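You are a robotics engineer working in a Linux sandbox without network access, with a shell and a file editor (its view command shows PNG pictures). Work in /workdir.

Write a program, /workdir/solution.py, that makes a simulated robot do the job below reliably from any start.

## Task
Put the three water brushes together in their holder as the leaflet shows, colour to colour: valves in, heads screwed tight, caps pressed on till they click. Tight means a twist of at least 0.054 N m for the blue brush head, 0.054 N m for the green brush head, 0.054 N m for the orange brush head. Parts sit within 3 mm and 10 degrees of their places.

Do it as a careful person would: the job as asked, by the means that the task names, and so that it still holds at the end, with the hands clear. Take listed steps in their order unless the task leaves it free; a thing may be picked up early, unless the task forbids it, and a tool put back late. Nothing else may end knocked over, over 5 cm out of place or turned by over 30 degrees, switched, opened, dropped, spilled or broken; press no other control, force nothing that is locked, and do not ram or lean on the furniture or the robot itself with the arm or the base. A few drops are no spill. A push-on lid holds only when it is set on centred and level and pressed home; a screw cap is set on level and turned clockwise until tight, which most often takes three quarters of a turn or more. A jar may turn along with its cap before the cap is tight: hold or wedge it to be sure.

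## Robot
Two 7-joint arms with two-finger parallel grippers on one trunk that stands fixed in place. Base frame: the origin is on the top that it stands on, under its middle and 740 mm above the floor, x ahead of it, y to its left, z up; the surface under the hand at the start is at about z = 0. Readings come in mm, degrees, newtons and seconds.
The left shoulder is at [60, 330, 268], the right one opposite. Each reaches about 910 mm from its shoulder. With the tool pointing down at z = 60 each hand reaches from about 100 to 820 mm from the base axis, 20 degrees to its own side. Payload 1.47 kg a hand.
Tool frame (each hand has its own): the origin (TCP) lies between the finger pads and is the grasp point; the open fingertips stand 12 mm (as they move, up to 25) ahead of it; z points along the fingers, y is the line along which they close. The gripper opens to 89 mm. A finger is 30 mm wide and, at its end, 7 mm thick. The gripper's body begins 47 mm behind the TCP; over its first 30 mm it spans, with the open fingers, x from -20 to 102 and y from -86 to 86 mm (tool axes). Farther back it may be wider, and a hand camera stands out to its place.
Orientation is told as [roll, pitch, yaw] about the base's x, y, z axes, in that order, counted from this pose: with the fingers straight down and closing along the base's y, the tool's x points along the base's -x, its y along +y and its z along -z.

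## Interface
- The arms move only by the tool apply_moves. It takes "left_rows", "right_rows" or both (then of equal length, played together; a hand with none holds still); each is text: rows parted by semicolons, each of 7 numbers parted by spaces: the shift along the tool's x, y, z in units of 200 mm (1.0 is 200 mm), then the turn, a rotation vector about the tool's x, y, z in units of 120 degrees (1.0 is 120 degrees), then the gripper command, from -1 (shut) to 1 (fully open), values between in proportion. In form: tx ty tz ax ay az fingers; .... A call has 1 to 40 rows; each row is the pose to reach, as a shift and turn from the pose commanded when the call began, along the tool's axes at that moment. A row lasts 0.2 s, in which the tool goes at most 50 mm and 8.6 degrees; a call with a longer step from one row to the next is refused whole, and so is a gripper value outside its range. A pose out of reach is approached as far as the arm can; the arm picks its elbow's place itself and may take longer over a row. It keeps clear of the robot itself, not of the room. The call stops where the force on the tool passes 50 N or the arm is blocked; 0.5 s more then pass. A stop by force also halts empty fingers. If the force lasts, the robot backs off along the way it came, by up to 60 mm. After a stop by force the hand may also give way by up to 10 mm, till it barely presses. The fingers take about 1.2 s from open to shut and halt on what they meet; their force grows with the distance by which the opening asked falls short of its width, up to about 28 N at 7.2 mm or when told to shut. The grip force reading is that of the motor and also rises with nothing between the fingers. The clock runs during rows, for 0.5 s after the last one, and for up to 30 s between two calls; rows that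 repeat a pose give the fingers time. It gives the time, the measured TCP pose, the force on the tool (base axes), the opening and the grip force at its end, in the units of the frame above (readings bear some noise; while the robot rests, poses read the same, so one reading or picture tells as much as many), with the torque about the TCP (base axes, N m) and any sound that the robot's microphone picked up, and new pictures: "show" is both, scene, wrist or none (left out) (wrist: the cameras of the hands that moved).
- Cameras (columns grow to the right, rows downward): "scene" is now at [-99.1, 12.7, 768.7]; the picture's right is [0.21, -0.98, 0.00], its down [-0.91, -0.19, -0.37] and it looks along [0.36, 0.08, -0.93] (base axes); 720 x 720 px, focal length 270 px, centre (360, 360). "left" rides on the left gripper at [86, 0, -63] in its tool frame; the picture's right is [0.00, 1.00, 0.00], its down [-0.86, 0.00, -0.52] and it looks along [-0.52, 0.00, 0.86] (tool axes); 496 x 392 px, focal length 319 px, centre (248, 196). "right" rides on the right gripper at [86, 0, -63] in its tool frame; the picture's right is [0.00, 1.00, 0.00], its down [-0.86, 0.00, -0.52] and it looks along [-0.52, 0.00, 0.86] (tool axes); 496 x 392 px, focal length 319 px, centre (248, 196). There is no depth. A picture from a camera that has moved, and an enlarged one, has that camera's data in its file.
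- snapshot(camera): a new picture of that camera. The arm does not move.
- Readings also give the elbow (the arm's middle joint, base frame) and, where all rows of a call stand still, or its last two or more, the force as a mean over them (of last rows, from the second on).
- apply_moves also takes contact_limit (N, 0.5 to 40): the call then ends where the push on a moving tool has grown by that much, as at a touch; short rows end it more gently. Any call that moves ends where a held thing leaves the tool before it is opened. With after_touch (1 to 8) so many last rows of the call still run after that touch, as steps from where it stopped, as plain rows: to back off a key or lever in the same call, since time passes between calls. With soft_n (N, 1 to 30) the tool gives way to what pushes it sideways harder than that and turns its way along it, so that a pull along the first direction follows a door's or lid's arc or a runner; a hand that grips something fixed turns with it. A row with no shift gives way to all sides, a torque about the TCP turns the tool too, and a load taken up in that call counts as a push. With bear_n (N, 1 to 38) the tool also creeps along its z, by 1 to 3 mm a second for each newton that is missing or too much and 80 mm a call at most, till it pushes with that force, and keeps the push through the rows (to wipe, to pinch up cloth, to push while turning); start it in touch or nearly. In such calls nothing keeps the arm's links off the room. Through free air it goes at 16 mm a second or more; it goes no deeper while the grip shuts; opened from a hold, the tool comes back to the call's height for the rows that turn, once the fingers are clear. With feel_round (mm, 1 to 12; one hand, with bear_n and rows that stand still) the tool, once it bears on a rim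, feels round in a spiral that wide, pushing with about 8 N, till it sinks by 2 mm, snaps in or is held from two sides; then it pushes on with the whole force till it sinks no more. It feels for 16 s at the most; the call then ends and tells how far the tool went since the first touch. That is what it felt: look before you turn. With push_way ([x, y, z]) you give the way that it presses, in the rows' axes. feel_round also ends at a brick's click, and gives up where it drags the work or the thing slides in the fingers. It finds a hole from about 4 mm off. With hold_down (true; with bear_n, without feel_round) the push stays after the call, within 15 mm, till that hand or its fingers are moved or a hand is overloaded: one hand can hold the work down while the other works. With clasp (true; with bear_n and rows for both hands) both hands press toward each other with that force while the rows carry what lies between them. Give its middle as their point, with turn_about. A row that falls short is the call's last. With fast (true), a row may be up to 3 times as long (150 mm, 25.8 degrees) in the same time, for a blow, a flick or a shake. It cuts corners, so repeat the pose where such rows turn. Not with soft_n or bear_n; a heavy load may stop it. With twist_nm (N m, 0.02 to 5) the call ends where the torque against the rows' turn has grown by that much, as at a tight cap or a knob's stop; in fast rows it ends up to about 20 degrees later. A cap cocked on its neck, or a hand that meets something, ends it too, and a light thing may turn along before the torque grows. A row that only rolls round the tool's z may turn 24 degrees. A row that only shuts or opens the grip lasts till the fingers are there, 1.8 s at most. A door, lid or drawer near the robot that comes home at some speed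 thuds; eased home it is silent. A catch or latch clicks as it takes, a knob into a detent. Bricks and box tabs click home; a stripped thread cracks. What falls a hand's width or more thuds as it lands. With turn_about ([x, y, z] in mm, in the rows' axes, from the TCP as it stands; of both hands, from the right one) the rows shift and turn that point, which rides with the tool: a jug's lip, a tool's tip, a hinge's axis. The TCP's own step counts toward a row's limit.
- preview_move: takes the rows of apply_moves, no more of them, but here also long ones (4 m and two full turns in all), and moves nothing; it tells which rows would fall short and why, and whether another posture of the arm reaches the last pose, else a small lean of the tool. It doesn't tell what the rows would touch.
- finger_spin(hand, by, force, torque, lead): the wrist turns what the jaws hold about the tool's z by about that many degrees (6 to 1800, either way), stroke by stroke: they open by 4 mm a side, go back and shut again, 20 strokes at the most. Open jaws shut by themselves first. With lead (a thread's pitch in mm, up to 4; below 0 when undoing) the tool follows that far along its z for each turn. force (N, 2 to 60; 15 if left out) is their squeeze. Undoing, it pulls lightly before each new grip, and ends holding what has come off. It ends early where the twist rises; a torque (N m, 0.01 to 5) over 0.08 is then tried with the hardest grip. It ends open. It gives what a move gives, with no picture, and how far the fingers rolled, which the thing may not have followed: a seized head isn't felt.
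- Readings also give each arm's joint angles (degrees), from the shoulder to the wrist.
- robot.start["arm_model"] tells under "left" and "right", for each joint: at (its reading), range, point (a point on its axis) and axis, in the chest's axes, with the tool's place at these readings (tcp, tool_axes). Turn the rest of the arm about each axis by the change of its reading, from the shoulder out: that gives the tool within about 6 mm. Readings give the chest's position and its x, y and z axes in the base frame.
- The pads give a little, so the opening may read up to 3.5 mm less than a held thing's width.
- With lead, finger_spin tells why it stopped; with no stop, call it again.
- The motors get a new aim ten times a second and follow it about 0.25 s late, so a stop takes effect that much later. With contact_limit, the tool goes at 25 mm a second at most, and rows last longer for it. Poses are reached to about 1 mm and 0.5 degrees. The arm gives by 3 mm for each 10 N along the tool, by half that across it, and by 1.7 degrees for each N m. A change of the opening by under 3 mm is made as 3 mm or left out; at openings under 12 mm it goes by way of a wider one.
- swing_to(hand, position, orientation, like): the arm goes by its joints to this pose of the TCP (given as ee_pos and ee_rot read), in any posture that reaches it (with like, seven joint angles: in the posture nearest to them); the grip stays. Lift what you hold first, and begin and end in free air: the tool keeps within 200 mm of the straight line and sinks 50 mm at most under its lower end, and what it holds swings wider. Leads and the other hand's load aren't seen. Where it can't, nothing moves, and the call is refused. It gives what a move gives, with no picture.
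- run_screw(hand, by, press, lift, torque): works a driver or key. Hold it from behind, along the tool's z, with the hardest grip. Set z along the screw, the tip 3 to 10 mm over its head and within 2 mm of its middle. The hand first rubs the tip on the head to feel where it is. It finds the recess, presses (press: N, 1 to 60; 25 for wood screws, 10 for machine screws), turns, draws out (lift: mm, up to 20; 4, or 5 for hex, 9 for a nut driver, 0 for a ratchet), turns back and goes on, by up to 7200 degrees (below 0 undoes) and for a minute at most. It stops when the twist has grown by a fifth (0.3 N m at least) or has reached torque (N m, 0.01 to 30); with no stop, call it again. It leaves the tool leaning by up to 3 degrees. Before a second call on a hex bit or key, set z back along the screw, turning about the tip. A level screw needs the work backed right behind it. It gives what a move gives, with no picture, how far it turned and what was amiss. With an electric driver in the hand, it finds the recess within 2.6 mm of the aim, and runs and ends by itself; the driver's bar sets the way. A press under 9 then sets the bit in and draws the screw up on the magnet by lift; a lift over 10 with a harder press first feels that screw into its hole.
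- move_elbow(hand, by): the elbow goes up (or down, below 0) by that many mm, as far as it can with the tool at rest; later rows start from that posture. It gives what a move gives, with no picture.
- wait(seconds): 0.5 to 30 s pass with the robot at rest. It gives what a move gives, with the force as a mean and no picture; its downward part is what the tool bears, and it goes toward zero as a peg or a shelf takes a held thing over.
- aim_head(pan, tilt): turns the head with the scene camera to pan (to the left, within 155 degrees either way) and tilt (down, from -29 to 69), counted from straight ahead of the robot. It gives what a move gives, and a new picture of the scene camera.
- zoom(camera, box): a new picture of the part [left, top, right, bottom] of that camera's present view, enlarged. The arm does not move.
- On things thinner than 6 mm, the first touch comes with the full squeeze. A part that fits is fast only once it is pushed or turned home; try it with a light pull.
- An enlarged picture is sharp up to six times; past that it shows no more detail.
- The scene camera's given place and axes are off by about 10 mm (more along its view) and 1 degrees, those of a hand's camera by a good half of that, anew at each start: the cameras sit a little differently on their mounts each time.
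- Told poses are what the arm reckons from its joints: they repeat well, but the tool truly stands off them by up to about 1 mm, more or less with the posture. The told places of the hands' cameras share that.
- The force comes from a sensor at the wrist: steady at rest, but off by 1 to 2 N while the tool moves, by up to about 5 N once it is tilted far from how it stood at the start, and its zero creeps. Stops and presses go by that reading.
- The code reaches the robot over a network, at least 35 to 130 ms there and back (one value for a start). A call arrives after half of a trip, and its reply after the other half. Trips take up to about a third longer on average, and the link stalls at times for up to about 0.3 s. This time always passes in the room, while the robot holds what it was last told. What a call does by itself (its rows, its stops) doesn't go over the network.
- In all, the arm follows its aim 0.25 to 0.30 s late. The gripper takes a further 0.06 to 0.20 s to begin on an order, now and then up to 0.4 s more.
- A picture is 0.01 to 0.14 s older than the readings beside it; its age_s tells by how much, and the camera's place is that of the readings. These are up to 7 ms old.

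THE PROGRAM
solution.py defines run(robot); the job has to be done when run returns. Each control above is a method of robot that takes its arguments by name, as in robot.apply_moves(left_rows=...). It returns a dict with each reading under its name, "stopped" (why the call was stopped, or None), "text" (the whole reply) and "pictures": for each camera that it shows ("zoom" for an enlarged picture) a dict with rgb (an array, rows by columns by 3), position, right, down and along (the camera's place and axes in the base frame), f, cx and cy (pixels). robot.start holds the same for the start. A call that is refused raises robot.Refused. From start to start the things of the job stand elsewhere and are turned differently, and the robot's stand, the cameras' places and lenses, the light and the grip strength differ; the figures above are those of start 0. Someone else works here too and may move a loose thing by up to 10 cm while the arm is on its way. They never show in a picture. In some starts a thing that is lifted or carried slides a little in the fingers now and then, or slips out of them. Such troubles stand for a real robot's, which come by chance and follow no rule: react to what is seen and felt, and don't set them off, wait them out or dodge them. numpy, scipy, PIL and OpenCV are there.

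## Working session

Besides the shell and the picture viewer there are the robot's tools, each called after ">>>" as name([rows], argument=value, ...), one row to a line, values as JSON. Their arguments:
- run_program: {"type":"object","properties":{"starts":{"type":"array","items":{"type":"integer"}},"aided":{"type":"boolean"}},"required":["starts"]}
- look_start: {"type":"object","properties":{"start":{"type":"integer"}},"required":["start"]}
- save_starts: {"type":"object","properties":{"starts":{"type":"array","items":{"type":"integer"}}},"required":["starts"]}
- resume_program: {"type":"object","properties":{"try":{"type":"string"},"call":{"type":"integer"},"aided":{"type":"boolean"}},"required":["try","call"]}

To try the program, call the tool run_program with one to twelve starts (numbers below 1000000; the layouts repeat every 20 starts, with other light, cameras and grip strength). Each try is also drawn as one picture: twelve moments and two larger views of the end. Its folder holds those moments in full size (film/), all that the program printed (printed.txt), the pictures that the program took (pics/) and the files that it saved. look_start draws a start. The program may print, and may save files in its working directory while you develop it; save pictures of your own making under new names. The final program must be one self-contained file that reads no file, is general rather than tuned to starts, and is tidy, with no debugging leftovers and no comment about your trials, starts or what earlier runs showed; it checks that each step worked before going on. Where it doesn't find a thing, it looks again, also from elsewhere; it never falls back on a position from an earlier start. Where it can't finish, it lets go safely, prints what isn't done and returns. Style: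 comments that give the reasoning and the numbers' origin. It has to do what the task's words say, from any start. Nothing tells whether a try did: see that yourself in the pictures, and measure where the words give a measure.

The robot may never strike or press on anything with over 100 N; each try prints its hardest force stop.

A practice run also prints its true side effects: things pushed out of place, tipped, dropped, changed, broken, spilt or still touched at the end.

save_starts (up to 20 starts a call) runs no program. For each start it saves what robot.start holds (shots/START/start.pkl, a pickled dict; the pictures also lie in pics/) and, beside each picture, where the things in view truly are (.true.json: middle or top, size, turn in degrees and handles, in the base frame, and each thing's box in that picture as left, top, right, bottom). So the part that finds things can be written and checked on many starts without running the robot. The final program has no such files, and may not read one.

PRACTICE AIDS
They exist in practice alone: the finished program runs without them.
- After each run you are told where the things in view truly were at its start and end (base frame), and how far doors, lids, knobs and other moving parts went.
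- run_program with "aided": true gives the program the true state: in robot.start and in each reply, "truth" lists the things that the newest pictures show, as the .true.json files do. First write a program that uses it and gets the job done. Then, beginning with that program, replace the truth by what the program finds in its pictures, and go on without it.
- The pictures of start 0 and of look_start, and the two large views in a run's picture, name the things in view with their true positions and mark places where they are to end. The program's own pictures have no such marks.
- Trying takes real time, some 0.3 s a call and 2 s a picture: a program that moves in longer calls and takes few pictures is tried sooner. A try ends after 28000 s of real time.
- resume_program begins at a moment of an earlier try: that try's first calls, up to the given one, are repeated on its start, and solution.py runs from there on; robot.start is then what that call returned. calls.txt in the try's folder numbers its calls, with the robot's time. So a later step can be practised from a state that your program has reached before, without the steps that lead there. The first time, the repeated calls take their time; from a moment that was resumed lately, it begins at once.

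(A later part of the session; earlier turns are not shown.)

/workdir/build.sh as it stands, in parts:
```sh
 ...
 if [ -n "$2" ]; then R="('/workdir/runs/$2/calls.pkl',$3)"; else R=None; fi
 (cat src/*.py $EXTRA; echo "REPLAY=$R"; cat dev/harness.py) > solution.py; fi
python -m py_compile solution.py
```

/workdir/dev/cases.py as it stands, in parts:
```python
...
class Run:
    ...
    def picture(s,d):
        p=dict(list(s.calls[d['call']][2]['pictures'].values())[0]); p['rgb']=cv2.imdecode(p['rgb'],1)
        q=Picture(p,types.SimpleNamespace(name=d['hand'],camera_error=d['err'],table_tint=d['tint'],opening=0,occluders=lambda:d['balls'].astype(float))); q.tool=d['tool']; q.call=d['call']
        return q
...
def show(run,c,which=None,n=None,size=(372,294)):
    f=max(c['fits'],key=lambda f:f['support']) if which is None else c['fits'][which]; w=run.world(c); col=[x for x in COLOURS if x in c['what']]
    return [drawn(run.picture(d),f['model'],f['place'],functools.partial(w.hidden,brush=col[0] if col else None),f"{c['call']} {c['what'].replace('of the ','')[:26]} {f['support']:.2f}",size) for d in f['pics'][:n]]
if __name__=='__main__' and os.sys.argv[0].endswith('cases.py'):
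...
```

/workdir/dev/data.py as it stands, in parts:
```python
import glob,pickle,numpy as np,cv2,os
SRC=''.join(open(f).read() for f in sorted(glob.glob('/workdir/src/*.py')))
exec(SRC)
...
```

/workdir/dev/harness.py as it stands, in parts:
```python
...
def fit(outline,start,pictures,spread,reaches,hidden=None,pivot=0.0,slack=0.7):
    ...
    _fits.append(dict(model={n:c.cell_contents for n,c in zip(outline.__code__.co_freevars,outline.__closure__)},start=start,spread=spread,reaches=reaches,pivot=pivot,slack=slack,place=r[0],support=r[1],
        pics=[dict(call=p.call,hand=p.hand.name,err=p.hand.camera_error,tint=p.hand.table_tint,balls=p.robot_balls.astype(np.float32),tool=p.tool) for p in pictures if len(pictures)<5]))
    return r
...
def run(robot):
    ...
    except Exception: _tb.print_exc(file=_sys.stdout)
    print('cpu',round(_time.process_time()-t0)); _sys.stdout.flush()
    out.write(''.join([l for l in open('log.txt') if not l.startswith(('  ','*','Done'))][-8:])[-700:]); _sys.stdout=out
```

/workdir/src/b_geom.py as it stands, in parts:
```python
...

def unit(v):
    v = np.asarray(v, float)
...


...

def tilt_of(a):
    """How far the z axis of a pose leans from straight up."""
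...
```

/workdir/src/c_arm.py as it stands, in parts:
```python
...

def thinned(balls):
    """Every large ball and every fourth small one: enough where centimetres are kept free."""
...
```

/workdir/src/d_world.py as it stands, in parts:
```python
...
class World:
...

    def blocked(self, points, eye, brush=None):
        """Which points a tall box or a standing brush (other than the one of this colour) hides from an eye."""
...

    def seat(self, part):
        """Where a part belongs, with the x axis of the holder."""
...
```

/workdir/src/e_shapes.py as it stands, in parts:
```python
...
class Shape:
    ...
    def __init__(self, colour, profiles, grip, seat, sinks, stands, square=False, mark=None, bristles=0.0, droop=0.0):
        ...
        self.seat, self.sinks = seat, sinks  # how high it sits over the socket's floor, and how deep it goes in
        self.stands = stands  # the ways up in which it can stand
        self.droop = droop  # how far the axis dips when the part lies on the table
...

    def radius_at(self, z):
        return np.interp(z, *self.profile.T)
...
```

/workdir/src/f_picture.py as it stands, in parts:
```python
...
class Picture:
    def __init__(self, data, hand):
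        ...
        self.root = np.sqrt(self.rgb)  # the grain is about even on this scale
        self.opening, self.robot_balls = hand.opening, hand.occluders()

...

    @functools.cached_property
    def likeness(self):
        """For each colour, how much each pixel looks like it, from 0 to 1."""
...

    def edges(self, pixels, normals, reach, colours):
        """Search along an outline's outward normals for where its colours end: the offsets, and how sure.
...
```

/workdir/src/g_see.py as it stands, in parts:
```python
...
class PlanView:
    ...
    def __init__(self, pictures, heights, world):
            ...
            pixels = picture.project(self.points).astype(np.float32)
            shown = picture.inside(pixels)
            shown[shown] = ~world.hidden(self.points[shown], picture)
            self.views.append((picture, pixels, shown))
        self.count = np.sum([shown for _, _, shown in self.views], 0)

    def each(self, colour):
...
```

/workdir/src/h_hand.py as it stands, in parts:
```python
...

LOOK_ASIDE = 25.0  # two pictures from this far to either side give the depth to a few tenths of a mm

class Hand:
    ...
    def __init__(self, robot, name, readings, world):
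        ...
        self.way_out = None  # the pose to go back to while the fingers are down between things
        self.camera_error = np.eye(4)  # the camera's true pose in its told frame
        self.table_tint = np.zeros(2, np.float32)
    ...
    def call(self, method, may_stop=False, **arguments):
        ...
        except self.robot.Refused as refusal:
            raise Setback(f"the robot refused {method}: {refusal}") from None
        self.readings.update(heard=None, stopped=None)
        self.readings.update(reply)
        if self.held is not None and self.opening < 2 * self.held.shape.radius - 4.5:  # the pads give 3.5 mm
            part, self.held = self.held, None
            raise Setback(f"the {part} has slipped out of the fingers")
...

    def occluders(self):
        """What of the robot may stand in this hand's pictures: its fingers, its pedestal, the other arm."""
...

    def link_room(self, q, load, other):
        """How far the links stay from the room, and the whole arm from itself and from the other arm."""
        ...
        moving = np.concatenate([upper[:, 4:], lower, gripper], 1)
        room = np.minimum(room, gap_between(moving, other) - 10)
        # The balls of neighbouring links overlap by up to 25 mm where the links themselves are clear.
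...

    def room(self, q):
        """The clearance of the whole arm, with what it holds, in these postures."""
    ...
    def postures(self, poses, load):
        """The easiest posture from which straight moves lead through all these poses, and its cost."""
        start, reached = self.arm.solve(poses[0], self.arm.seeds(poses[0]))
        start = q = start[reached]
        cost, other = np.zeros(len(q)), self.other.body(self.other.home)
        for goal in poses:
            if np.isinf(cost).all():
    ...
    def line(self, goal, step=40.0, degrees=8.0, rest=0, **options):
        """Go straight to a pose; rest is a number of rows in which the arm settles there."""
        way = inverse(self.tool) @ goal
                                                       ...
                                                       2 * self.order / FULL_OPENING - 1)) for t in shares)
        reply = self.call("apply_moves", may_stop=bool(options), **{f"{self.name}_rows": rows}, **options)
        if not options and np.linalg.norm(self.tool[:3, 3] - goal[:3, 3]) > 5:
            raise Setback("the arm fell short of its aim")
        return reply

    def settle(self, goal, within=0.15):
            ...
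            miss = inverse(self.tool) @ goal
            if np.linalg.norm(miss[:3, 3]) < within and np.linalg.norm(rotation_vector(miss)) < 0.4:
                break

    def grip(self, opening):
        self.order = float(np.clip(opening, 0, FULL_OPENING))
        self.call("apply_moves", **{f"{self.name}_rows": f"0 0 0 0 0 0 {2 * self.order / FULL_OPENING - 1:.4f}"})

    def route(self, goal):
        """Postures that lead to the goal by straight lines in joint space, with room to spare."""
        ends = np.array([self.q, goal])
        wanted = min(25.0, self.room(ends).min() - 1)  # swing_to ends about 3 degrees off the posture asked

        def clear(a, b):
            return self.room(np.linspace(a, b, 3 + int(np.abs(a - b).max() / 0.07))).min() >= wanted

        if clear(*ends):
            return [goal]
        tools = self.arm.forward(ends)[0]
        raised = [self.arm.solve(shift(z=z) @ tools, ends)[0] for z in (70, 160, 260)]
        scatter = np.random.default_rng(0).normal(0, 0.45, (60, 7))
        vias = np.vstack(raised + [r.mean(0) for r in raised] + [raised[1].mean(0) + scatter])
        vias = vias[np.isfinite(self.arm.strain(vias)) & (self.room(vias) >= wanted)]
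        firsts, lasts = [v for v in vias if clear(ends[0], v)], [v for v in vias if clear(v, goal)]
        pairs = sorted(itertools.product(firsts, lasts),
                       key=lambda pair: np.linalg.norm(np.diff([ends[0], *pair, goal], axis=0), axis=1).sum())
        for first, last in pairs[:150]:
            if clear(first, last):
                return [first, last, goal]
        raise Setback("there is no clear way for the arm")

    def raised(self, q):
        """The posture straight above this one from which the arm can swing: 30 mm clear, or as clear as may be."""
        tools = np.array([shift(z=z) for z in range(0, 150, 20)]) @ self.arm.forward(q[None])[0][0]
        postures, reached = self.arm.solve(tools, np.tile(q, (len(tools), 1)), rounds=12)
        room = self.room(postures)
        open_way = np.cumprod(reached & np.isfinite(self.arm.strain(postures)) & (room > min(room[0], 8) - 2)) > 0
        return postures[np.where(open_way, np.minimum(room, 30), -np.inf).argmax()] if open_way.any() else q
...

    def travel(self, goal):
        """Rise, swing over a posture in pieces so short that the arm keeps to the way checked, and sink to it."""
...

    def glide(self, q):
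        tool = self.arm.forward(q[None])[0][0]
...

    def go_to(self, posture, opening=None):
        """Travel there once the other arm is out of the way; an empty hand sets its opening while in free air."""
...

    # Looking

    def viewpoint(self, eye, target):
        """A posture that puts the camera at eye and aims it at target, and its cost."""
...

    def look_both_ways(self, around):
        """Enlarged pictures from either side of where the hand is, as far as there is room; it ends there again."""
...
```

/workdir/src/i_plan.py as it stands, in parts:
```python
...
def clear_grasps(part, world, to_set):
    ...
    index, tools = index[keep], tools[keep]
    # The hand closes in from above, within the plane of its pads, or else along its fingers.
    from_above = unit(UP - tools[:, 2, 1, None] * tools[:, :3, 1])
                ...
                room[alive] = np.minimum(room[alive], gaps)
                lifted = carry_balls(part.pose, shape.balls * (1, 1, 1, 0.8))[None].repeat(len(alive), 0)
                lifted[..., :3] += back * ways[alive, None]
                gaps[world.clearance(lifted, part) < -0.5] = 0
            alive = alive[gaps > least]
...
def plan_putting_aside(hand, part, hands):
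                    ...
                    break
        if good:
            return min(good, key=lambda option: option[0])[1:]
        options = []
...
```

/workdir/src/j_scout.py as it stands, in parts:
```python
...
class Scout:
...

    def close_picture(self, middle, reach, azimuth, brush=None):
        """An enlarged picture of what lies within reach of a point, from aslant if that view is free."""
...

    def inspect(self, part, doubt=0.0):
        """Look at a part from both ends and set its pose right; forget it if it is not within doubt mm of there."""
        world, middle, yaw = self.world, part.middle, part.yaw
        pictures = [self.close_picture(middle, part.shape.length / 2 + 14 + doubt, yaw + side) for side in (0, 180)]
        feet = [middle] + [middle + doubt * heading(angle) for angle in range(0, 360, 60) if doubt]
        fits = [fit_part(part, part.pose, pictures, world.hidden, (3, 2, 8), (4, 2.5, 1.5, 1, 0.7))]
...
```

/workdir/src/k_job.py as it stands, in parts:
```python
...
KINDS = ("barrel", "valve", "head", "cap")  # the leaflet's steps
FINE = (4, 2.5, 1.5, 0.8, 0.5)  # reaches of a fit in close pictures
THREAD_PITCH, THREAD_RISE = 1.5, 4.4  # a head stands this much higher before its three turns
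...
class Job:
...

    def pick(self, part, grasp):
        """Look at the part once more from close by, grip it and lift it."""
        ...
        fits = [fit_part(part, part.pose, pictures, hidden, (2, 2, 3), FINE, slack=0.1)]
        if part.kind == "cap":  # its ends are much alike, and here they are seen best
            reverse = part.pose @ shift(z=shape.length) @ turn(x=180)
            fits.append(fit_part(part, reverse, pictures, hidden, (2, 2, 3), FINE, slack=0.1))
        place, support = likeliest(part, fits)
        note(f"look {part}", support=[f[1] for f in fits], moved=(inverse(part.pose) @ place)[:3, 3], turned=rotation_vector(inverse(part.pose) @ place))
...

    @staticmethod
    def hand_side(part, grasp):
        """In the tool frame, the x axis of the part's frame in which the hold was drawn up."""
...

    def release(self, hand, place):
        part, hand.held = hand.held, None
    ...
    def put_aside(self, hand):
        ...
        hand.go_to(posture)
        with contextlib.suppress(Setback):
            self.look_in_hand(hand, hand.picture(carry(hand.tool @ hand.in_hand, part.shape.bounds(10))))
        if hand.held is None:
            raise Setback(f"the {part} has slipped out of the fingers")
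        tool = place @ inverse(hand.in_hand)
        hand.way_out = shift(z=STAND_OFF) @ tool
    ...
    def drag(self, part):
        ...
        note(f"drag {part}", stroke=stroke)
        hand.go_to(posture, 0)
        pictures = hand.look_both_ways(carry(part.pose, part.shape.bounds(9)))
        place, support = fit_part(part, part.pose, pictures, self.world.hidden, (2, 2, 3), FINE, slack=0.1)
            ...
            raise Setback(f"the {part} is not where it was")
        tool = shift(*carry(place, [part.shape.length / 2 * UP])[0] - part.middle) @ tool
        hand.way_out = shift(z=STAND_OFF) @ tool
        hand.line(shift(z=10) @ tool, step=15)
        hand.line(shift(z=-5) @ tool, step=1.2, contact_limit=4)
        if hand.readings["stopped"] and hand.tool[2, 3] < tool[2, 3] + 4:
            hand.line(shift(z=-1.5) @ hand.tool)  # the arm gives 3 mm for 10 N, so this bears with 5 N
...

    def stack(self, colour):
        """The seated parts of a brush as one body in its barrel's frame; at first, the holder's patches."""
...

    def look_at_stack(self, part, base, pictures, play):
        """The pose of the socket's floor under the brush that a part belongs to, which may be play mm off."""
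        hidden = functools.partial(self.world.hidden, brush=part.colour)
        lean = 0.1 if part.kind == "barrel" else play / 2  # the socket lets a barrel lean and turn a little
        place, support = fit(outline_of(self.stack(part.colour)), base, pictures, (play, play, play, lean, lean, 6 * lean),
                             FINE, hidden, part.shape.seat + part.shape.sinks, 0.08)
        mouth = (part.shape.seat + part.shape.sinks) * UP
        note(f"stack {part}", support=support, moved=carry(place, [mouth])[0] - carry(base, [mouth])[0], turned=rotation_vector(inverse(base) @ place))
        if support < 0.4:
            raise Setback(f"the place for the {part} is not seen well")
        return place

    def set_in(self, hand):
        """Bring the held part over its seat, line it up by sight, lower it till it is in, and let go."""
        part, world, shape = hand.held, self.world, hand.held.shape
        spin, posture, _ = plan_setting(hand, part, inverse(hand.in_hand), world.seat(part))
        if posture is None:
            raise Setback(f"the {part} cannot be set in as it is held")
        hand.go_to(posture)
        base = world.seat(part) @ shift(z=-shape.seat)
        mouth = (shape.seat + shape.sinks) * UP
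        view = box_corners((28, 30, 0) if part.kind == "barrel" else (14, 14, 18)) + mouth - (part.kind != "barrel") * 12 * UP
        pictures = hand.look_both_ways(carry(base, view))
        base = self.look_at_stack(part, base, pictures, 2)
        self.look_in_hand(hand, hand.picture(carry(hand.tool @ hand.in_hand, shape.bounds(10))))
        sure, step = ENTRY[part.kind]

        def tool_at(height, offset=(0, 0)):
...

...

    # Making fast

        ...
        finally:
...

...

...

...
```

```bash
cd /workdir; cp -r src /tmp/src_015; python - <<'E'
import re
def sub(fn,a,b,n=1):
    s=open(fn).read(); assert s.count(a)>=1,(fn,a[:60]); assert n!=1 or s.count(a)==1,(fn,'many',a[:60]); open(fn,'w').write(s.replace(a,b))
def between(fn,a,b,new):
    s=open(fn).read(); i=s.index(a); j=s.index(b,i) if b else len(s); open(fn,'w').write(s[:i]+new+s[j:])
sub('src/c_arm.py','def thinned(balls):','''def finger_boxes(opening):
    """The pads and the fingers' backs as (pose, half sizes) in the tool frame, with half a mm to spare."""
    y, tip = opening / 2, fingertip(opening)
    return [(shift(0, side * (y + out), tip - back), half) for side in (-1, 1)
            for out, back, half in ((3.5, 20, (16, 4, 20.5)), (10, 29, (9, 4, 19)))]


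def thinned(balls):''')
between('src/d_world.py','    def blocked(','    def seat(','''    def brush(self, colour):
        return [part for part in self.parts if part.seated and part.colour == colour]

    def blocked(self, points, eye, screens, without=()):
        """Which points are hidden from an eye by a fixed box, a seated part, or screens: (boxes, balls)."""
        boxes = [box for name, box in self.boxes.items() if name in ("foot", "plate", "pole", "holder", "board")]
        boxes += [(part.pose @ shift(z=part.shape.length / 2), part.shape.bounds(0)[-1] * (1, 1, 0.5))
                  for part in self.parts if part.seated and part not in without]
        places, halves = (np.array(column) for column in zip(*boxes, *screens[0]))
        rays = points + 3 * unit(eye - points) - eye  # a point on a box's own face is not hidden by it
        first, way = (eye - places[:, None, :3, 3]) @ places[:, :3, :3], rays @ places[:, :3, :3] + 1e-9
        middle, reach = -first / way, halves[:, None] / np.abs(way)
        in_box = np.maximum((middle - reach).max(-1), 0) < np.minimum((middle + reach).min(-1), 1)
        centres, radii = screens[1][:, :3] - eye, screens[1][:, 3:]
        along, square = centres @ rays.T, (rays ** 2).sum(1)
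        share = np.clip(along / square, 0, 1)
        in_ball = (centres ** 2).sum(1)[:, None] - 2 * share * along + share ** 2 * square < radii ** 2
        return in_box.any(0) | in_ball.any(0)

    def hidden(self, points, picture, without=()):
        return self.blocked(points, picture.camera[:3, 3], picture.screens, without)

''')
sub('src/f_picture.py','self.opening, self.robot_balls = hand.opening, hand.occluders()','''(boxes, balls), (more_boxes, more_balls) = hand.screens(own=True), hand.other.screens()
        self.opening, self.screens = hand.opening, (boxes + more_boxes, np.vstack([balls, more_balls]))''')
between('src/f_picture.py','    @functools.cached_property\n    def robot_mask','    def edges(','')
sub('src/g_see.py','''            shown = picture.inside(pixels)
            shown[shown] = ~world.hidden(self.points[shown], picture)
            self.views.append((picture, pixels, shown))''','''            shown = picture.inside(pixels)
            hidden = shown[2::4, 2::4].copy()  # every fourth cell is enough to find what is hidden
            hidden[hidden] = world.hidden(self.points[2::4, 2::4][hidden], picture)
            hidden = cv2.resize(hidden.astype(np.uint8), MAP_SHAPE[::-1], interpolation=cv2.INTER_NEAREST)
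            self.views.append((picture, pixels, shown & (cv2.dilate(hidden, disc(2)) == 0)))''')
H='src/h_hand.py'
between(H,'    def occluders(self):','    def link_room','''    def screens(self, own=False):
        """What of this arm hides things from the other camera, or from its own: (boxes, balls)."""
        tool, balls = self.tool, gripper_balls(self.opening)
        balls = balls[(balls[:, 3] > 6) & (balls[:, 3] < (20 if own else np.inf))]
        _, upper, lower = self.arm.balls(self.q[None])
        return ([(tool @ place, half) for place, half in finger_boxes(self.opening)],
                np.vstack([carry_balls(tool, balls), upper[0], lower[0]]))

''')
sub(H,'gap_between(moving, other) - 10)','gap_between(moving, other) - ARM_GAP)')
sub(H,'LOOK_ASIDE = 25.0','ARM_GAP = 45.0  # the robot itself halts an arm where these models of the two are about 32 mm apart\nLOOK_ASIDE = 25.0')
between(H,'    def room(self, q):','        """The easiest','''    def room(self, q, opening=None):
        """The clearance of the whole arm, with what it holds, in these postures."""
        load = self.load(opening)
        return np.minimum(self.link_room(q, load, self.other.body()),
                          self.world.clearance(carry_balls(self.arm.forward(q)[0], load), self.held))

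    def postures(self, poses, load, other=None):
''')
sub(H,'''        """The easiest posture from which straight moves lead through all these poses, and its cost."""
''','''        """The easiest posture from which straight moves lead through all these poses, and its cost.

        The other arm is taken to be parked, unless its balls are given.
        """
''')
sub(H,"cost, other = np.zeros(len(q)), self.other.body(self.other.home)","cost, other = np.zeros(len(q)), self.other.body(self.other.home) if other is None else other")
sub(H,'''        reply = self.call("apply_moves", may_stop=bool(options), **{f"{self.name}_rows": rows}, **options)
        if not options and np.linalg.norm(self.tool[:3, 3] - goal[:3, 3]) > 5:
            raise Setback("the arm fell short of its aim")
        return reply
''','''        reply = self.call("apply_moves", may_stop=bool(options), **{f"{self.name}_rows": rows}, **options)
        return bool(reply.get("stopped"))
''')
sub(H,'''"""Go straight to a pose; rest is a number of rows in which the arm settles there."""''','''"""Go straight to a pose and rest there for some rows; gives whether a limit in the options stopped it."""''')
sub(H,'''            if np.linalg.norm(miss[:3, 3]) < within and np.linalg.norm(rotation_vector(miss)) < 0.4:
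                break
''','''            if np.linalg.norm(miss[:3, 3]) < within and np.linalg.norm(rotation_vector(miss)) < 0.4:
                break
        if np.linalg.norm(miss[:3, 3]) > 1.5:
            raise Setback("the arm falls short of its aim")
''')
sub(H,'''    def raised(self, q):''','''    def raised(self, q, opening=None):''')
sub(H,"        room = self.room(postures)\n        open_way","        room = self.room(postures, opening)\n        open_way")
between(H,'    def travel(self, goal):','    def glide(','''    def swing(self, goal, halvings=2):
        """Swing in pieces so short that the arm keeps to the way that was checked, and shorter if it refuses."""
        change = np.abs(goal - self.q) * (1, 1, 1, 1, 1, 1, 0.4)
        for q in np.linspace(self.q, goal, 2 + int(change.max() / 1.1))[1:] if change.max() > 0.01 else ():
            tool = self.arm.forward(q[None])[0][0]
            angles = Rotation.from_matrix(tool[:3, :3] @ TOOL_DOWN).as_euler("xyz", degrees=True)
            try:
                self.call("swing_to", hand=self.name, position=tool[:3, 3].tolist(),
                          orientation=angles.tolist(), like=np.degrees(q).tolist())
            except Refusal:
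                if not halvings:
                    raise
                self.swing((self.q + q) / 2, halvings - 1)
                self.swing(q, halvings - 1)

    def travel(self, goal, opening=None, sink=True):
        """Rise, set the opening of an empty hand in free air, swing over a posture, and sink to it."""
        self.back_out()
        self.glide(self.raised(self.q, max(self.opening, opening or 0)))
        if opening is not None and abs(opening - self.order) > 0.5:
            self.grip(opening)
        for via in self.route(self.raised(goal)):
            self.swing(via)
        if sink:
            self.glide(goal)

''')
between(H,'    def go_to(self','    # Looking','''    def go_to(self, goal, opening=None, sink=True):
        self.other.park()
        self.travel(goal, opening, sink)

''')
sub(H,"                return [first, last, goal]","                return [first, goal] if np.array_equal(first, last) else [first, last, goal]")
sub(H,'raise Setback(f"the robot refused {method}: {refusal}") from None','raise Refusal(f"the robot refused {method}: {refusal}") from None')
sub('src/b_geom.py','def unit(v):','''class Refusal(Setback):
    """The robot would not do as it was told, and has not moved."""


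def unit(v):''')
between(H,'    def viewpoint(','    def look_both_ways','''    def viewpoint(self, eye, target, other=None):
        """A posture that puts the camera at eye and aims it at target, with open fingers, and its cost."""
        load, best = gripper_balls(FULL_OPENING), (None, np.inf)
        for azimuth in range(0, 360, 30):
            tool = frame(eye, np.subtract(target, eye), heading(azimuth + 1)) @ inverse(CAMERA_MOUNT)
            if self.world.clearance(carry_balls(tool, load)) > 10:
                q, cost = self.postures([tool], load, other)
                if q is not None:
                    cost += 0.15 * np.abs(q - self.q).sum() + 2 * (1 + tool[2, 2])
                    best = min(best, (q, cost), key=lambda option: option[1])
        return best

''')
S='src/j_scout.py'
between(S,'    def close_picture(','    def inspect(','''    def vantage(self, hands, middle, ways, sights, without=(), beside=None):
        """The hand and posture for a view of middle, or None. The ways to the eye are (vector, cost).

        Each of the sights, sets of points, should be mostly in view. Beside is a hand that stays where it is.
        """
        world, rated, best = self.world, [], (np.inf, None, None)
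        screens, other = ([], np.zeros((0, 4))), None
        if beside is not None:
            screens, other = beside.screens(), beside.body()
            other = np.vstack([other + (0, 0, -30, 0), other + (0, 0, 30, 0)])  # it will still rise and sink
        for way, cost in ways:
            eye = middle + way
            in_open = world.fixed_distance(np.linspace(middle + way / 3, eye, 8)).min() > 0 and world.distance(eye[None]) > 35
            if in_open and (other is None or gap_between(np.r_[eye, 30][None], other) > ARM_GAP):
                hidden = [world.blocked(points, eye, screens, without).mean() for points in sights]
                rated.append((cost + 12 * sum(share ** 2 for share in hidden), eye))
        for cost, eye in sorted(rated, key=lambda option: option[0])[:40]:
            for hand in hands:
                if cost + 2.5 < best[0] and np.linalg.norm(eye - hand.arm.shoulder) < 850:
                    posture, strain = hand.viewpoint(eye, middle, other)
                    best = min(best, (cost + strain, hand, posture), key=lambda option: option[0])
        return best[1:] if best[2] is not None else None

    def close_picture(self, around, ways, sights, without=()):
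        middle = around.mean(0)
        view = self.vantage(self.by_reach(middle), middle, ways, sights, without)
        if view is None:
            raise Setback("no camera can be brought near")
        hand, posture = view
        hand.go_to(posture, FULL_OPENING)
        return hand.picture(around)

    def post_observer(self, hand, sights, without):
        """Bring the other camera to where it sees what this hand's own cannot: how far off things are."""
        middle = np.vstack(sights).mean(0)
        sight_line = unit(middle - (hand.tool @ CAMERA_MOUNT)[:3, 3])
        ways = [(distance * direction(azimuth, rise), 10 * (direction(azimuth, rise) @ sight_line) ** 2 + distance / 200)
                for azimuth in range(0, 360, 15) for rise in (6, 16, 28, 42) for distance in (280, 360, 450)]
        view = self.vantage([hand.other], middle, [way for way in ways if way[1] < 9], sights, without, hand)
        with contextlib.suppress(Setback):
            if view is not None:
                hand.other.travel(view[1], FULL_OPENING)
                return True
        return False

''')
sub(S,'''        pictures = [self.close_picture(middle, part.shape.length / 2 + 14 + doubt, yaw + side) for side in (0, 180)]
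''','''        around = middle + (part.shape.length / 2 + 14 + doubt) * np.vstack([np.eye(3), -np.eye(3)])
        slants = ((40, 55, 0), (-40, 55, 0), (0, 62, 0.5), (40, 72, 1), (-40, 72, 1), (0, 85, 2))  # swing, rise, cost
        pictures = [self.close_picture(around, [(260 * direction(yaw + side + swing, rise), cost) for swing, rise, cost in slants],
                                       [carry(part.pose, part.shape.balls[:, :3]) + 3 * UP]) for side in (0, 180)]
''')
sub('src/b_geom.py','def tilt_of(a):','''def direction(azimuth, rise):
    return heading(azimuth) * np.cos(np.radians(rise)) + UP * np.sin(np.radians(rise))


def tilt_of(a):''')
P='src/i_plan.py'
sub(P,'''                gaps[world.clearance(lifted, part) < -0.5] = 0''','''                gaps[world.clearance(lifted, part) < min(bedded_in, 0) - 0.5] = 0''')
sub(P,'''                lifted = carry_balls(part.pose, shape.balls * (1, 1, 1, 0.8))[None].repeat(len(alive), 0)''','''                lifted = body[None].repeat(len(alive), 0)''')
sub(P,'''    # The hand closes in from above''','''    body = carry_balls(part.pose, shape.balls * (1, 1, 1, 0.8))
    bedded_in = world.clearance(body, part)  # below zero for a part that is stuck half way onto its seat
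    # The hand closes in from above''')
sub(P,'''        if good:
            return min''','''        if good:
            return min''')
sub('src/e_shapes.py','''    def radius_at(self, z):''','''    def skin(self, low, high):
        """Points all over a stretch of the part."""
        return np.vstack([ring(self.radius_at(z), z)[::4] for z in np.linspace(low, min(high, self.profile[-1, 0]), 6)])

    def radius_at(self, z):''')
J='src/k_job.py'
sub(J,'FINE = (4, 2.5, 1.5, 0.8, 0.5)','FINE = (4, 2.5, 1.5, 1, 0.7)')
between(J,'    def pick(self','    def release(','''    def look_before_touching(self, hand, part, posture, opening):
        """Bring a hand near a part and give the part's pose as that hand sees it, which is what its fingers need."""
        hand.go_to(posture, FULL_OPENING, sink=False)  # fingers less far apart would hide the part
        pictures = hand.look_both_ways(carry(part.pose, part.shape.bounds(9)))
        starts = [part.pose]
        if part.kind == "cap":  # its ends are much alike, and here they are seen best
            starts.append(part.pose @ shift(z=part.shape.length) @ turn(x=180))
        hidden = functools.partial(self.world.hidden, without=self.world.brush(part.colour) if part.middle[2] > 90 else ())
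        fits = [fit_part(part, start, pictures, hidden, (2, 2, 3), FINE, slack=0.1) for start in starts]
        place, support = likeliest(part, fits)
        note(f"look {part}", support=[f[1] for f in fits], moved=(inverse(part.pose) @ place)[:3, 3], turned=rotation_vector(inverse(part.pose) @ place))
        if support < SEEN:
            part.pose, part.seated = None, False
            raise Setback(f"the {part} is not where it was")
        ends = [(0, 0, 0), (0, 0, part.shape.length)]
        if np.linalg.norm(carry(place, ends) - carry(part.pose, ends), axis=1).max() > 6:
            part.pose = bedded(part.shape, place, self.world)
            raise Setback(f"the {part} lies otherwise than was planned for")
        hand.grip(opening)
        hand.glide(posture)
        return place

    def pick(self, part, grasp):
        hand, shape = grasp.hand, part.shape
        place = self.look_before_touching(hand, part, grasp.posture, grasp.opening)
        tool = place @ grasp.tool
        hand.way_out = shift(*STAND_OFF * grasp.way) @ tool
        hand.line(shift(*(shape.radius + 20) * grasp.way) @ tool, step=15, rest=1)
        if not hand.line(shift(*6 * grasp.way) @ tool, step=3, contact_limit=5):
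            hand.line(tool, step=1.5, rest=1, contact_limit=5)
        if np.linalg.norm(hand.tool[:3, 3] - tool[:3, 3]) > 2.5:
            hand.back_out()
            self.scout.inspect(part, doubt=6)
            raise Setback(f"the fingers met something on their way to the {part}")
        hand.grip(0)
        if not -3.5 < hand.opening - 2 * shape.radius < 2.5:
            hand.grip(grasp.opening)
            hand.back_out()
            self.scout.inspect(part, doubt=6)
            raise Setback(f"the fingers did not shut on the {part} as they should")
        # The pads have brought the part's axis into the plane between them.
        origin, axis = (inverse(hand.tool) @ place)[:3, [3, 2]].T * (1, 0, 1)
        hand.held, hand.in_hand, part.pose = part, frame(origin, axis, np.cross((0, 1, 0), axis)), None
        hand.back_out()

    def look_in_hand(self, hand, pictures):
        """Find how the held part sits now: it may have slid or turned in the plane between the pads.

        The hand's own camera lies in that plane, so it takes a second picture, from the side, to tell.
        """
        part, shape = hand.held, hand.held.shape
        start, pivot = hand.tool @ hand.in_hand, np.clip(inverse(hand.in_hand)[2, 3] - 15, *shape.grip)
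        outline = outline_of(shape.pieces)
        spread = (3, 0.5, 3, 1, 8, 0.5) if len(pictures) > 1 else (0.02, 0.5, 1, 1, 0.05, 0.5)
        place, support = fit(outline, start, pictures, spread, FINE[1:], self.world.hidden, pivot, 0.02)
        if support < 0.6 and len(pictures) > 1:
            starts = [varied(start, (across, 0, along, 0, lean, 0), pivot)
                      for across, along in ((0, 0), (-5, 0), (5, 0), (0, -6), (0, 6)) for lean in (0, -15, 15)]
            fits = [fit(outline, one, pictures, spread, (6,) + FINE, self.world.hidden, pivot, 0.02) for one in starts]
            place, support = max([(place, support + 0.03)] + fits, key=lambda found: found[1])
        change = inverse(start) @ place
        note(f"in hand {part}", n=len(pictures), support=support, moved=change[:3, 3], turned=rotation_vector(change))
        if support < 0.35:
            raise Setback(f"the {part} is not seen well in the fingers")
        hand.in_hand = inverse(hand.tool) @ place

''')
between(J,'''        with contextlib.suppress(Setback):
            self.look_in_hand(hand, hand.picture''','        tool = place @ inverse(hand.in_hand)','')
between(J,'        hand.go_to(posture, 0)\n','        tool = shift(*carry(place','        place = self.look_before_touching(hand, part, posture, 0)\n')
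sub(J,'''        hand.line(shift(z=-5) @ tool, step=1.2, contact_limit=4)
        if hand.readings["stopped"] and hand.tool''','''        if hand.line(shift(z=-5) @ tool, step=1.2, contact_limit=4) and hand.tool''')
between(J,'    def stack(self','    # Making fast','''    def look_at_stack(self, part, base, pictures, play):
        """The pose of the socket's floor under the brush that a part belongs to, which may be play mm off.

        The brush's seated parts are fitted as one body; before there are any, the holder's patches.
        """
        beneath = self.world.brush(part.colour)
        pieces = [(name, corners + one.shape.seat * UP) for one in beneath for name, corners in one.shape.pieces]
        patches = inverse(self.world.seat(Part("barrel", part.colour))) @ self.world.holder
        pieces = pieces or [(name, carry(patches, corners)) for name, corners in PATCHES]
        lean = play / 2 if beneath else 0.1  # the socket lets a barrel lean and turn a little
        place, support = fit(outline_of(pieces), base, pictures, (play, play, play, lean, lean, 6 * lean),
                             (6,) * (play > 2) + FINE, functools.partial(self.world.hidden, without=beneath),
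                             part.shape.mouth[2], 0.08)
        note(f"stack {part}", by=pictures[0].hand.name, support=support, moved=(carry(place, [part.shape.mouth]) - carry(base, [part.shape.mouth]))[0], turned=rotation_vector(inverse(base) @ place))
        if support < 0.35:
            raise Setback(f"the place for the {part} is not seen well")
        return place

    def line_up(self, hand, base, target, watched):
        """Measure the held part and its seat in the same pictures, so that the cameras' errors cancel."""
        part = hand.held
        around = np.vstack([carry(base, target), carry(hand.tool @ hand.in_hand, part.shape.bounds(9, 0, 40))])
        pictures = [hand.picture(around)]
        base = self.look_at_stack(part, base, pictures, 0.3)
        if watched:
            side = hand.other.picture(around)
            with contextlib.suppress(Setback):
                # The two arms' ideas of a place differ by about 2 mm; the seat tells by how much.
                seen = self.look_at_stack(part, base, [side], 3)
                side.told = shift(*(base - seen)[:3] @ (*part.shape.mouth, 1)) @ side.told
                pictures.append(side)
        self.look_in_hand(hand, pictures)
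        return base

    def set_in(self, hand):
        """Bring the held part over its seat, line it up by sight, lower it till it is in, and let go."""
        part, world, shape = hand.held, self.world, hand.held.shape
        spin, posture, _ = plan_setting(hand, part, inverse(hand.in_hand), world.seat(part))
        if posture is None:
            raise Setback(f"the {part} cannot be set in as it is held")
        hand.go_to(posture)
        base = world.seat(part) @ shift(z=-shape.seat)
        target = box_corners((28, 30, 0) if part.kind == "barrel" else (14, 14, 16)) + shape.mouth
        target[:, 2] -= 12 * (part.kind != "barrel")
        base = self.look_at_stack(part, base, hand.look_both_ways(carry(base, target)), 2)

        def tool_at(height, offset=(0, 0)):
            seat = pose(world.holder[:3, :3], carry(base, [shape.mouth])[0] - shape.sinks * UP)
            return seat @ spin @ shift(*offset, height) @ inverse(hand.in_hand)

        hand.way_out = hand.tool
        hand.line(tool_at(shape.sinks + 20), step=10, contact_limit=5)
        sights = [carry(hand.tool @ hand.in_hand, shape.skin(0, 9 if part.kind == "valve" else 40)),
                  carry(base, (target - target.mean(0)) * 0.6 + target.mean(0))]
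        watched = self.scout.post_observer(hand, sights, world.brush(part.colour))
        base = self.line_up(hand, base, target, watched)
        sure, step = ENTRY[part.kind]
        for offset in step * np.array(SEARCH):
            hand.way_out = tool_at(shape.sinks + 35)
            hand.settle(tool_at(shape.sinks + 8, offset))
            base = self.line_up(hand, base, target, watched)
            hand.settle(tool_at(shape.sinks + 3, offset))
            hand.line(tool_at(-0.5, offset), step=1.3, contact_limit=4.5)
            height = hand.tool[2, 3] - tool_at(0)[2, 3]
            note(f"peck {part}", offset=offset, height=height, heard=hand.readings.get("heard"))
            if height < sure:
                break
        else:
            raise Setback(f"the {part} does not go in")
        if "snap" in str(hand.readings.get("heard")):
            self.clicked.append(part)
        hand.way_out, part.seated = hand.tool @ shift(z=-STAND_OFF), True
        self.release(hand, world.seat(part) @ shift(z=THREAD_RISE * (part.kind == "head")))
        hand.back_out()

    def find_on_brush(self, part, seat, pictures):
        """The pose of a part that should be on its seat. If it is not, it counts as loose again."""
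        shape = part.shape
        beneath = self.world.brush(part.colour) if part.kind != "valve" else [part]  # the neck hides a valve's stem
        hidden = functools.partial(self.world.hidden, without=beneath)
        fits = [fit_part(part, seat @ shift(z=z), pictures, hidden, (1, 3, 1.5), FINE, slack=0.1)
                for z in np.arange(0, shape.sinks + 3, 5)]
        # A long part's sides fit at any height, so a higher place has to fit clearly better.
        place, support = max(fits, key=lambda found: found[1] - 0.1 * (abs(found[0][2, 3] - part.pose[2, 3]) > 3))
        height = place[2, 3] - seat[2, 3]
        note(f"seated {part}", height=height, support=support, off=(inverse(seat) @ place)[:2, 3], tilt=tilt_of(place))
        if support < 0.35 or height > ENTRY[part.kind][0] + 2:
            part.pose, part.seated = place if support > SEEN else None, False
            raise Setback(f"the {part} has not stayed in its place")
        return place

    def check_seated(self, part):
        """Measure from the side how high a part sits, against the holder's patches in the same picture."""
        world, seat = self.world, self.world.seat(part)
        top = carry(seat, part.shape.skin(part.shape.sinks if part.kind in ("barrel", "valve") else 0, np.inf))
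        patches = carry(world.holder, np.vstack([corners for _, corners in PATCHES]))
        around = np.vstack([carry(seat, part.shape.bounds(15, part.shape.length - 18)), patches])
        ways = [(distance * direction(azimuth, rise), rise / 20)
                for azimuth in range(0, 360, 20) for rise in (20, 35) for distance in (280, 360)]
        picture = self.scout.close_picture(around, ways, [top, patches], world.brush(part.colour))
        holder, _ = fit(outline_of(PATCHES), world.holder, [picture], (2, 2, 2, 0.2, 0.2, 0.5), FINE, world.hidden)
        seat = holder @ inverse(world.holder) @ seat
        height = self.find_on_brush(part, seat, [picture])[2, 3] - seat[2, 3]
        if height > 3:
            raise Setback(f"the {part} stands {height:.0f} mm too high")

''')
between(J,'    def from_above(','    @staticmethod\n    def is_tight','''    def from_above(self, part, tip_height, opening):
        """Bring a hand over a seated part, fingers down: the hand, and its pose with the tips at that height on it."""
        options, load = [], gripper_balls(opening)
        for hand, yaw in itertools.product(self.hands, range(0, 360, 45)):
            tool = frame(carry(part.pose, [(tip_height + fingertip(opening)) * UP])[0], -UP, heading(yaw))
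            posture, cost = hand.postures([shift(z=STAND_OFF) @ tool, tool], load)
            if posture is not None:
                cost += crowding(self.world.clearance(carry_balls(tool, load[load[:, 3] > 6])), 25)
                cost += 0.3 * posture[6] ** 2 + 0.1 * np.abs(posture - hand.q).sum()  # the wrist needs room to roll
                options.append((cost, hand, posture, tool))
        if not options:
            raise Setback("no hand can get above the holder")
        _, hand, posture, tool = min(options, key=lambda option: option[0])
        hand.go_to(posture, opening)
        place = self.find_on_brush(part, self.world.seat(part), hand.look_both_ways(carry(part.pose, part.shape.bounds(9))))
        tool = shift(*(place - part.pose)[:3] @ (0, 0, tip_height, 1)) @ tool
        hand.way_out = shift(z=STAND_OFF) @ tool
        return hand, tool

    def screw_tight(self, head):
        """Spin the head down its thread, then try it with a twist of its own."""
        hand, tool = self.from_above(head, 7, 34)
        if hand.line(tool, step=6, rest=1, contact_limit=6):
            raise Setback(f"the fingers met something on their way to the {head}")
        try:
            for _ in range(5):
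                hand.call("finger_spin", may_stop=True, hand=hand.name, by=1440, lead=THREAD_PITCH, torque=TIGHT)
                note("spun", rolled=hand.readings.get("fingers rolled"), z=hand.tool[2, 3] - tool[2, 3])
                if self.is_tight(hand, head):
                    break
            else:
                raise Setback(f"the {head} does not get tight")
        finally:
            hand.grip(34)
            hand.back_out()
        head.pose = self.world.seat(head)

''')
sub(J,'''        hand.line(hand.tool @ turn(z=45), degrees=2, twist_nm=TIGHT)
''','''        tight = hand.line(hand.tool @ turn(z=60), degrees=2, twist_nm=TIGHT)
''')
sub(J,'''        tight = bool(hand.readings["stopped"])
''','')
sub(J,'''        if hand.q[6] * hand.arm.axes_sign > np.radians(100):
            hand.line(hand.tool @ turn(z=-70))
''','''        hand.grip(34)
        if hand.q[6] * hand.arm.axes_sign > np.radians(90):
            hand.line(hand.tool @ turn(z=-80))
''')
sub(J,'''self.from_above(cap.pose, cap.shape.length, 0)
        hand.way_out = shift(z=STAND_OFF) @ tool
''','''self.from_above(cap, cap.shape.length, 0)
''')
sub(J,'''            hand.line(shift(z=-5) @ tool, step=1, contact_limit=4)
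            if not hand.readings["stopped"]:
''','''            if not hand.line(shift(z=-5) @ tool, step=1, contact_limit=4):
''')
sub(J,'''            raise Setback(f"the {cap} has not clicked")
''','''            raise Setback(f"the {cap} has not clicked")
        self.clicked.append(cap)
''')
sub(J,'''        if part.kind == "cap":
            self.press_home(part)
        part.pose = self.world.seat(part)
''','''        if part.kind == "cap" and part not in self.clicked:
            self.press_home(part)
        self.check_seated(part)
''')
sub('src/e_shapes.py','''        self.stands = stands''','''        self.mouth = (seat + sinks) * UP  # where its lower end is as it begins to go in
        self.stands = stands''')
s=open('dev/harness.py').read().replace("balls=p.robot_balls.astype(np.float32),","screens=p.screens,told=p.told,"); open('dev/harness.py','w').write(s)
s=open('dev/cases.py').read()
s=s.replace("opening=0,occluders=lambda:d['balls'].astype(float))); q.tool","opening=0,screens=lambda own=0:d['screens'],other=types.SimpleNamespace(screens=lambda:([],np.zeros((0,4)))))); q.told=d['told']; q.tool")
s=s.replace("functools.partial(w.hidden,brush=col[0] if col else None)","functools.partial(w.hidden,without=w.brush(col[0]) if col and 'in hand' not in c['what'] else ())")
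open('dev/cases.py','w').write(s)
E
./build.sh dev; python -m pyflakes solution.py 2>/dev/null | head; sed -n '/def put_aside/,/def free_up/p' src/k_job.py
```

```text
    def put_aside(self, hand):
        """Put the held part down on free table."""
        part = hand.held
        place, posture = plan_putting_aside(hand, part, self.hands)
        hand.go_to(posture)
        tool = place @ inverse(hand.in_hand)
        hand.way_out = shift(z=STAND_OFF) @ tool
        hand.line(shift(z=14) @ tool, step=15)
        hand.line(shift(z=-3) @ tool, step=1.2, contact_limit=4)
        self.release(hand, place)
        hand.back_out()
        self.scout.inspect(part, doubt=8)

    def drag(self, part):
        """Draw a part away from what it lies against."""
        hand, posture, tool, stroke, after = plan_drag(part, self.hands)
        note(f"drag {part}", stroke=stroke)
        place = self.look_before_touching(hand, part, posture, 0)
        tool = shift(*carry(place, [part.shape.length / 2 * UP])[0] - part.middle) @ tool
        hand.way_out = shift(z=STAND_OFF) @ tool
        hand.line(shift(z=10) @ tool, step=15)
        if hand.line(shift(z=-5) @ tool, step=1.2, contact_limit=4) and hand.tool[2, 3] < tool[2, 3] + 4:
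            hand.line(shift(z=-1.5) @ hand.tool)  # the arm gives 3 mm for 10 N, so this bears with 5 N
            hand.line(shift(*stroke) @ hand.tool, step=2, contact_limit=10)
            part.pose, hand.way_out = after, shift(z=STAND_OFF) @ hand.tool
        hand.back_out()
        self.scout.inspect(part, doubt=8)

    def free_up(self, part):
```

```bash
cd /workdir; cat > dev/ed.py <<'E'
def sub(fn,a,b,n=1):
    s=open(fn).read(); assert s.count(a)>=1,(fn,a[:60]); assert n!=1 or s.count(a)==1,(fn,'many',a[:60]); open(fn,'w').write(s.replace(a,b))
def between(fn,a,b,new):
    s=open(fn).read(); i=s.index(a); j=s.index(b,i) if b else len(s); open(fn,'w').write(s[:i]+new+s[j:])
A,B,C,D,E,F,G,H,I,S,J=['/workdir/src/'+n+'.py' for n in 'a_head b_geom c_arm d_world e_shapes f_picture g_see h_hand i_plan j_scout k_job'.split()]
E
python - <<'E'
exec(open('dev/ed.py').read())
sub(H,'''        """The clearance of the whole arm, with what it holds, in these postures."""
        load = self.load(opening)
        return np.minimum(self.link_room(q, load, self.other.body()),''','''        """The clearance of the whole arm, with what it holds. The links, drawn amply, need a third as much."""
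        load = self.load(opening)
        return np.minimum(3 * self.link_room(q, load, self.other.body()),''')
between(H,'    def route(self','    def raised(','''    def route(self, goal):
        """Postures that lead to the goal by straight lines in joint space, with as much room as can be had."""
        ends = np.array([self.q, goal])
        end_room, tools = self.room(ends), self.arm.forward(ends)[0]
        raised = [self.arm.solve(shift(z=z) @ tools, ends)[0] for z in (70, 160, 260)]
        scatter = np.random.default_rng(0).normal(0, 0.45, (60, 7))
        vias = np.vstack(raised + [r.mean(0) for r in raised] + [self.home, raised[1].mean(0) + scatter])

        def clear(a, b, wanted):
            path = np.linspace(a, b, 3 + int(np.abs(a - b).max() / 0.07))
            # Where an end has less room than is wanted, the room has to grow as the arm leaves it.
            excused = (end_room - 2 + 2 * wanted * np.abs(path[:, None] - ends).max(-1)).min(1)
            return (self.room(path) >= np.minimum(wanted, excused)).all()

        for wanted in (25, 12) if end_room[1] > 0 else ():  # swing_to ends some degrees off the posture asked
            if clear(*ends, wanted):
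                return [goal]
            usable = vias[np.isfinite(self.arm.strain(vias)) & (self.room(vias) >= wanted)]
            pairs = itertools.product([v for v in usable if clear(ends[0], v, wanted)],
                                      [v for v in usable if clear(v, goal, wanted)])
            pairs = sorted(pairs, key=lambda pair: np.linalg.norm(np.diff([ends[0], *pair, goal], axis=0), axis=1).sum())
            for first, last in pairs[:100]:
                if clear(first, last, wanted):
                    return [first, goal] if np.array_equal(first, last) else [first, last, goal]
        raise Setback("there is no clear way for the arm")

''')
sub(H,'''        self.readings.update(heard=None, stopped=None)
        self.readings.update(reply)
''','''        self.readings.update(reply)
        self.heard += str(reply.get("heard", ""))
''')
sub(H,'''        self.camera_error = np.eye(4)''','''        self.heard = ""  # the sounds during this hand's moves, since it was last cleared
        self.camera_error = np.eye(4)''')
sub(J,'''        if "snap" in str(hand.readings.get("heard")):
            self.clicked.append(part)
''','''        if "snap" in hand.heard:
            self.clicked.append(part)
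''')
sub(J,'''        sure, step = ENTRY[part.kind]
        for offset''','''        (sure, step), hand.heard = ENTRY[part.kind], ""
        for offset''')
sub(J,'heard=hand.readings.get("heard"))','heard=hand.heard)')
sub(J,'''idle, push = hand.read("contact_force")[2], 0.0''','''idle, push, hand.heard = hand.read("contact_force")[2], 0.0, ""''')
sub(J,'''            heard = str(hand.readings.get("heard"))
''','')
sub(J,'if "snap" in heard or push','if "snap" in hand.heard or push')
sub(J,'''push, heard = hand.read("contact_force")[2] - idle, heard + str(hand.readings.get("heard"))''','''push = hand.read("contact_force")[2] - idle''')
sub(J,'push=push, heard=heard)','push=push, heard=hand.heard)')
sub(J,'if "snap" not in heard and cap not in self.clicked:','if "snap" not in hand.heard:')
sub(J,'stopped=hand.readings["stopped"])','tight=tight)')
s=open('dev/harness.py').read()
s=s.replace("print('cpu',round(_time.process_time()-t0))","import resource; print('cpu',round(_time.process_time()-t0),'MB',resource.getrusage(0).ru_maxrss//1024)")
s=s.replace("[-8:])[-700:])","[-4:])[-400:])")
open('dev/harness.py','w').write(s)
E
grep -n 'readings\[' src/k_job.py; ./build.sh dev
```

```text
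(no output)
```

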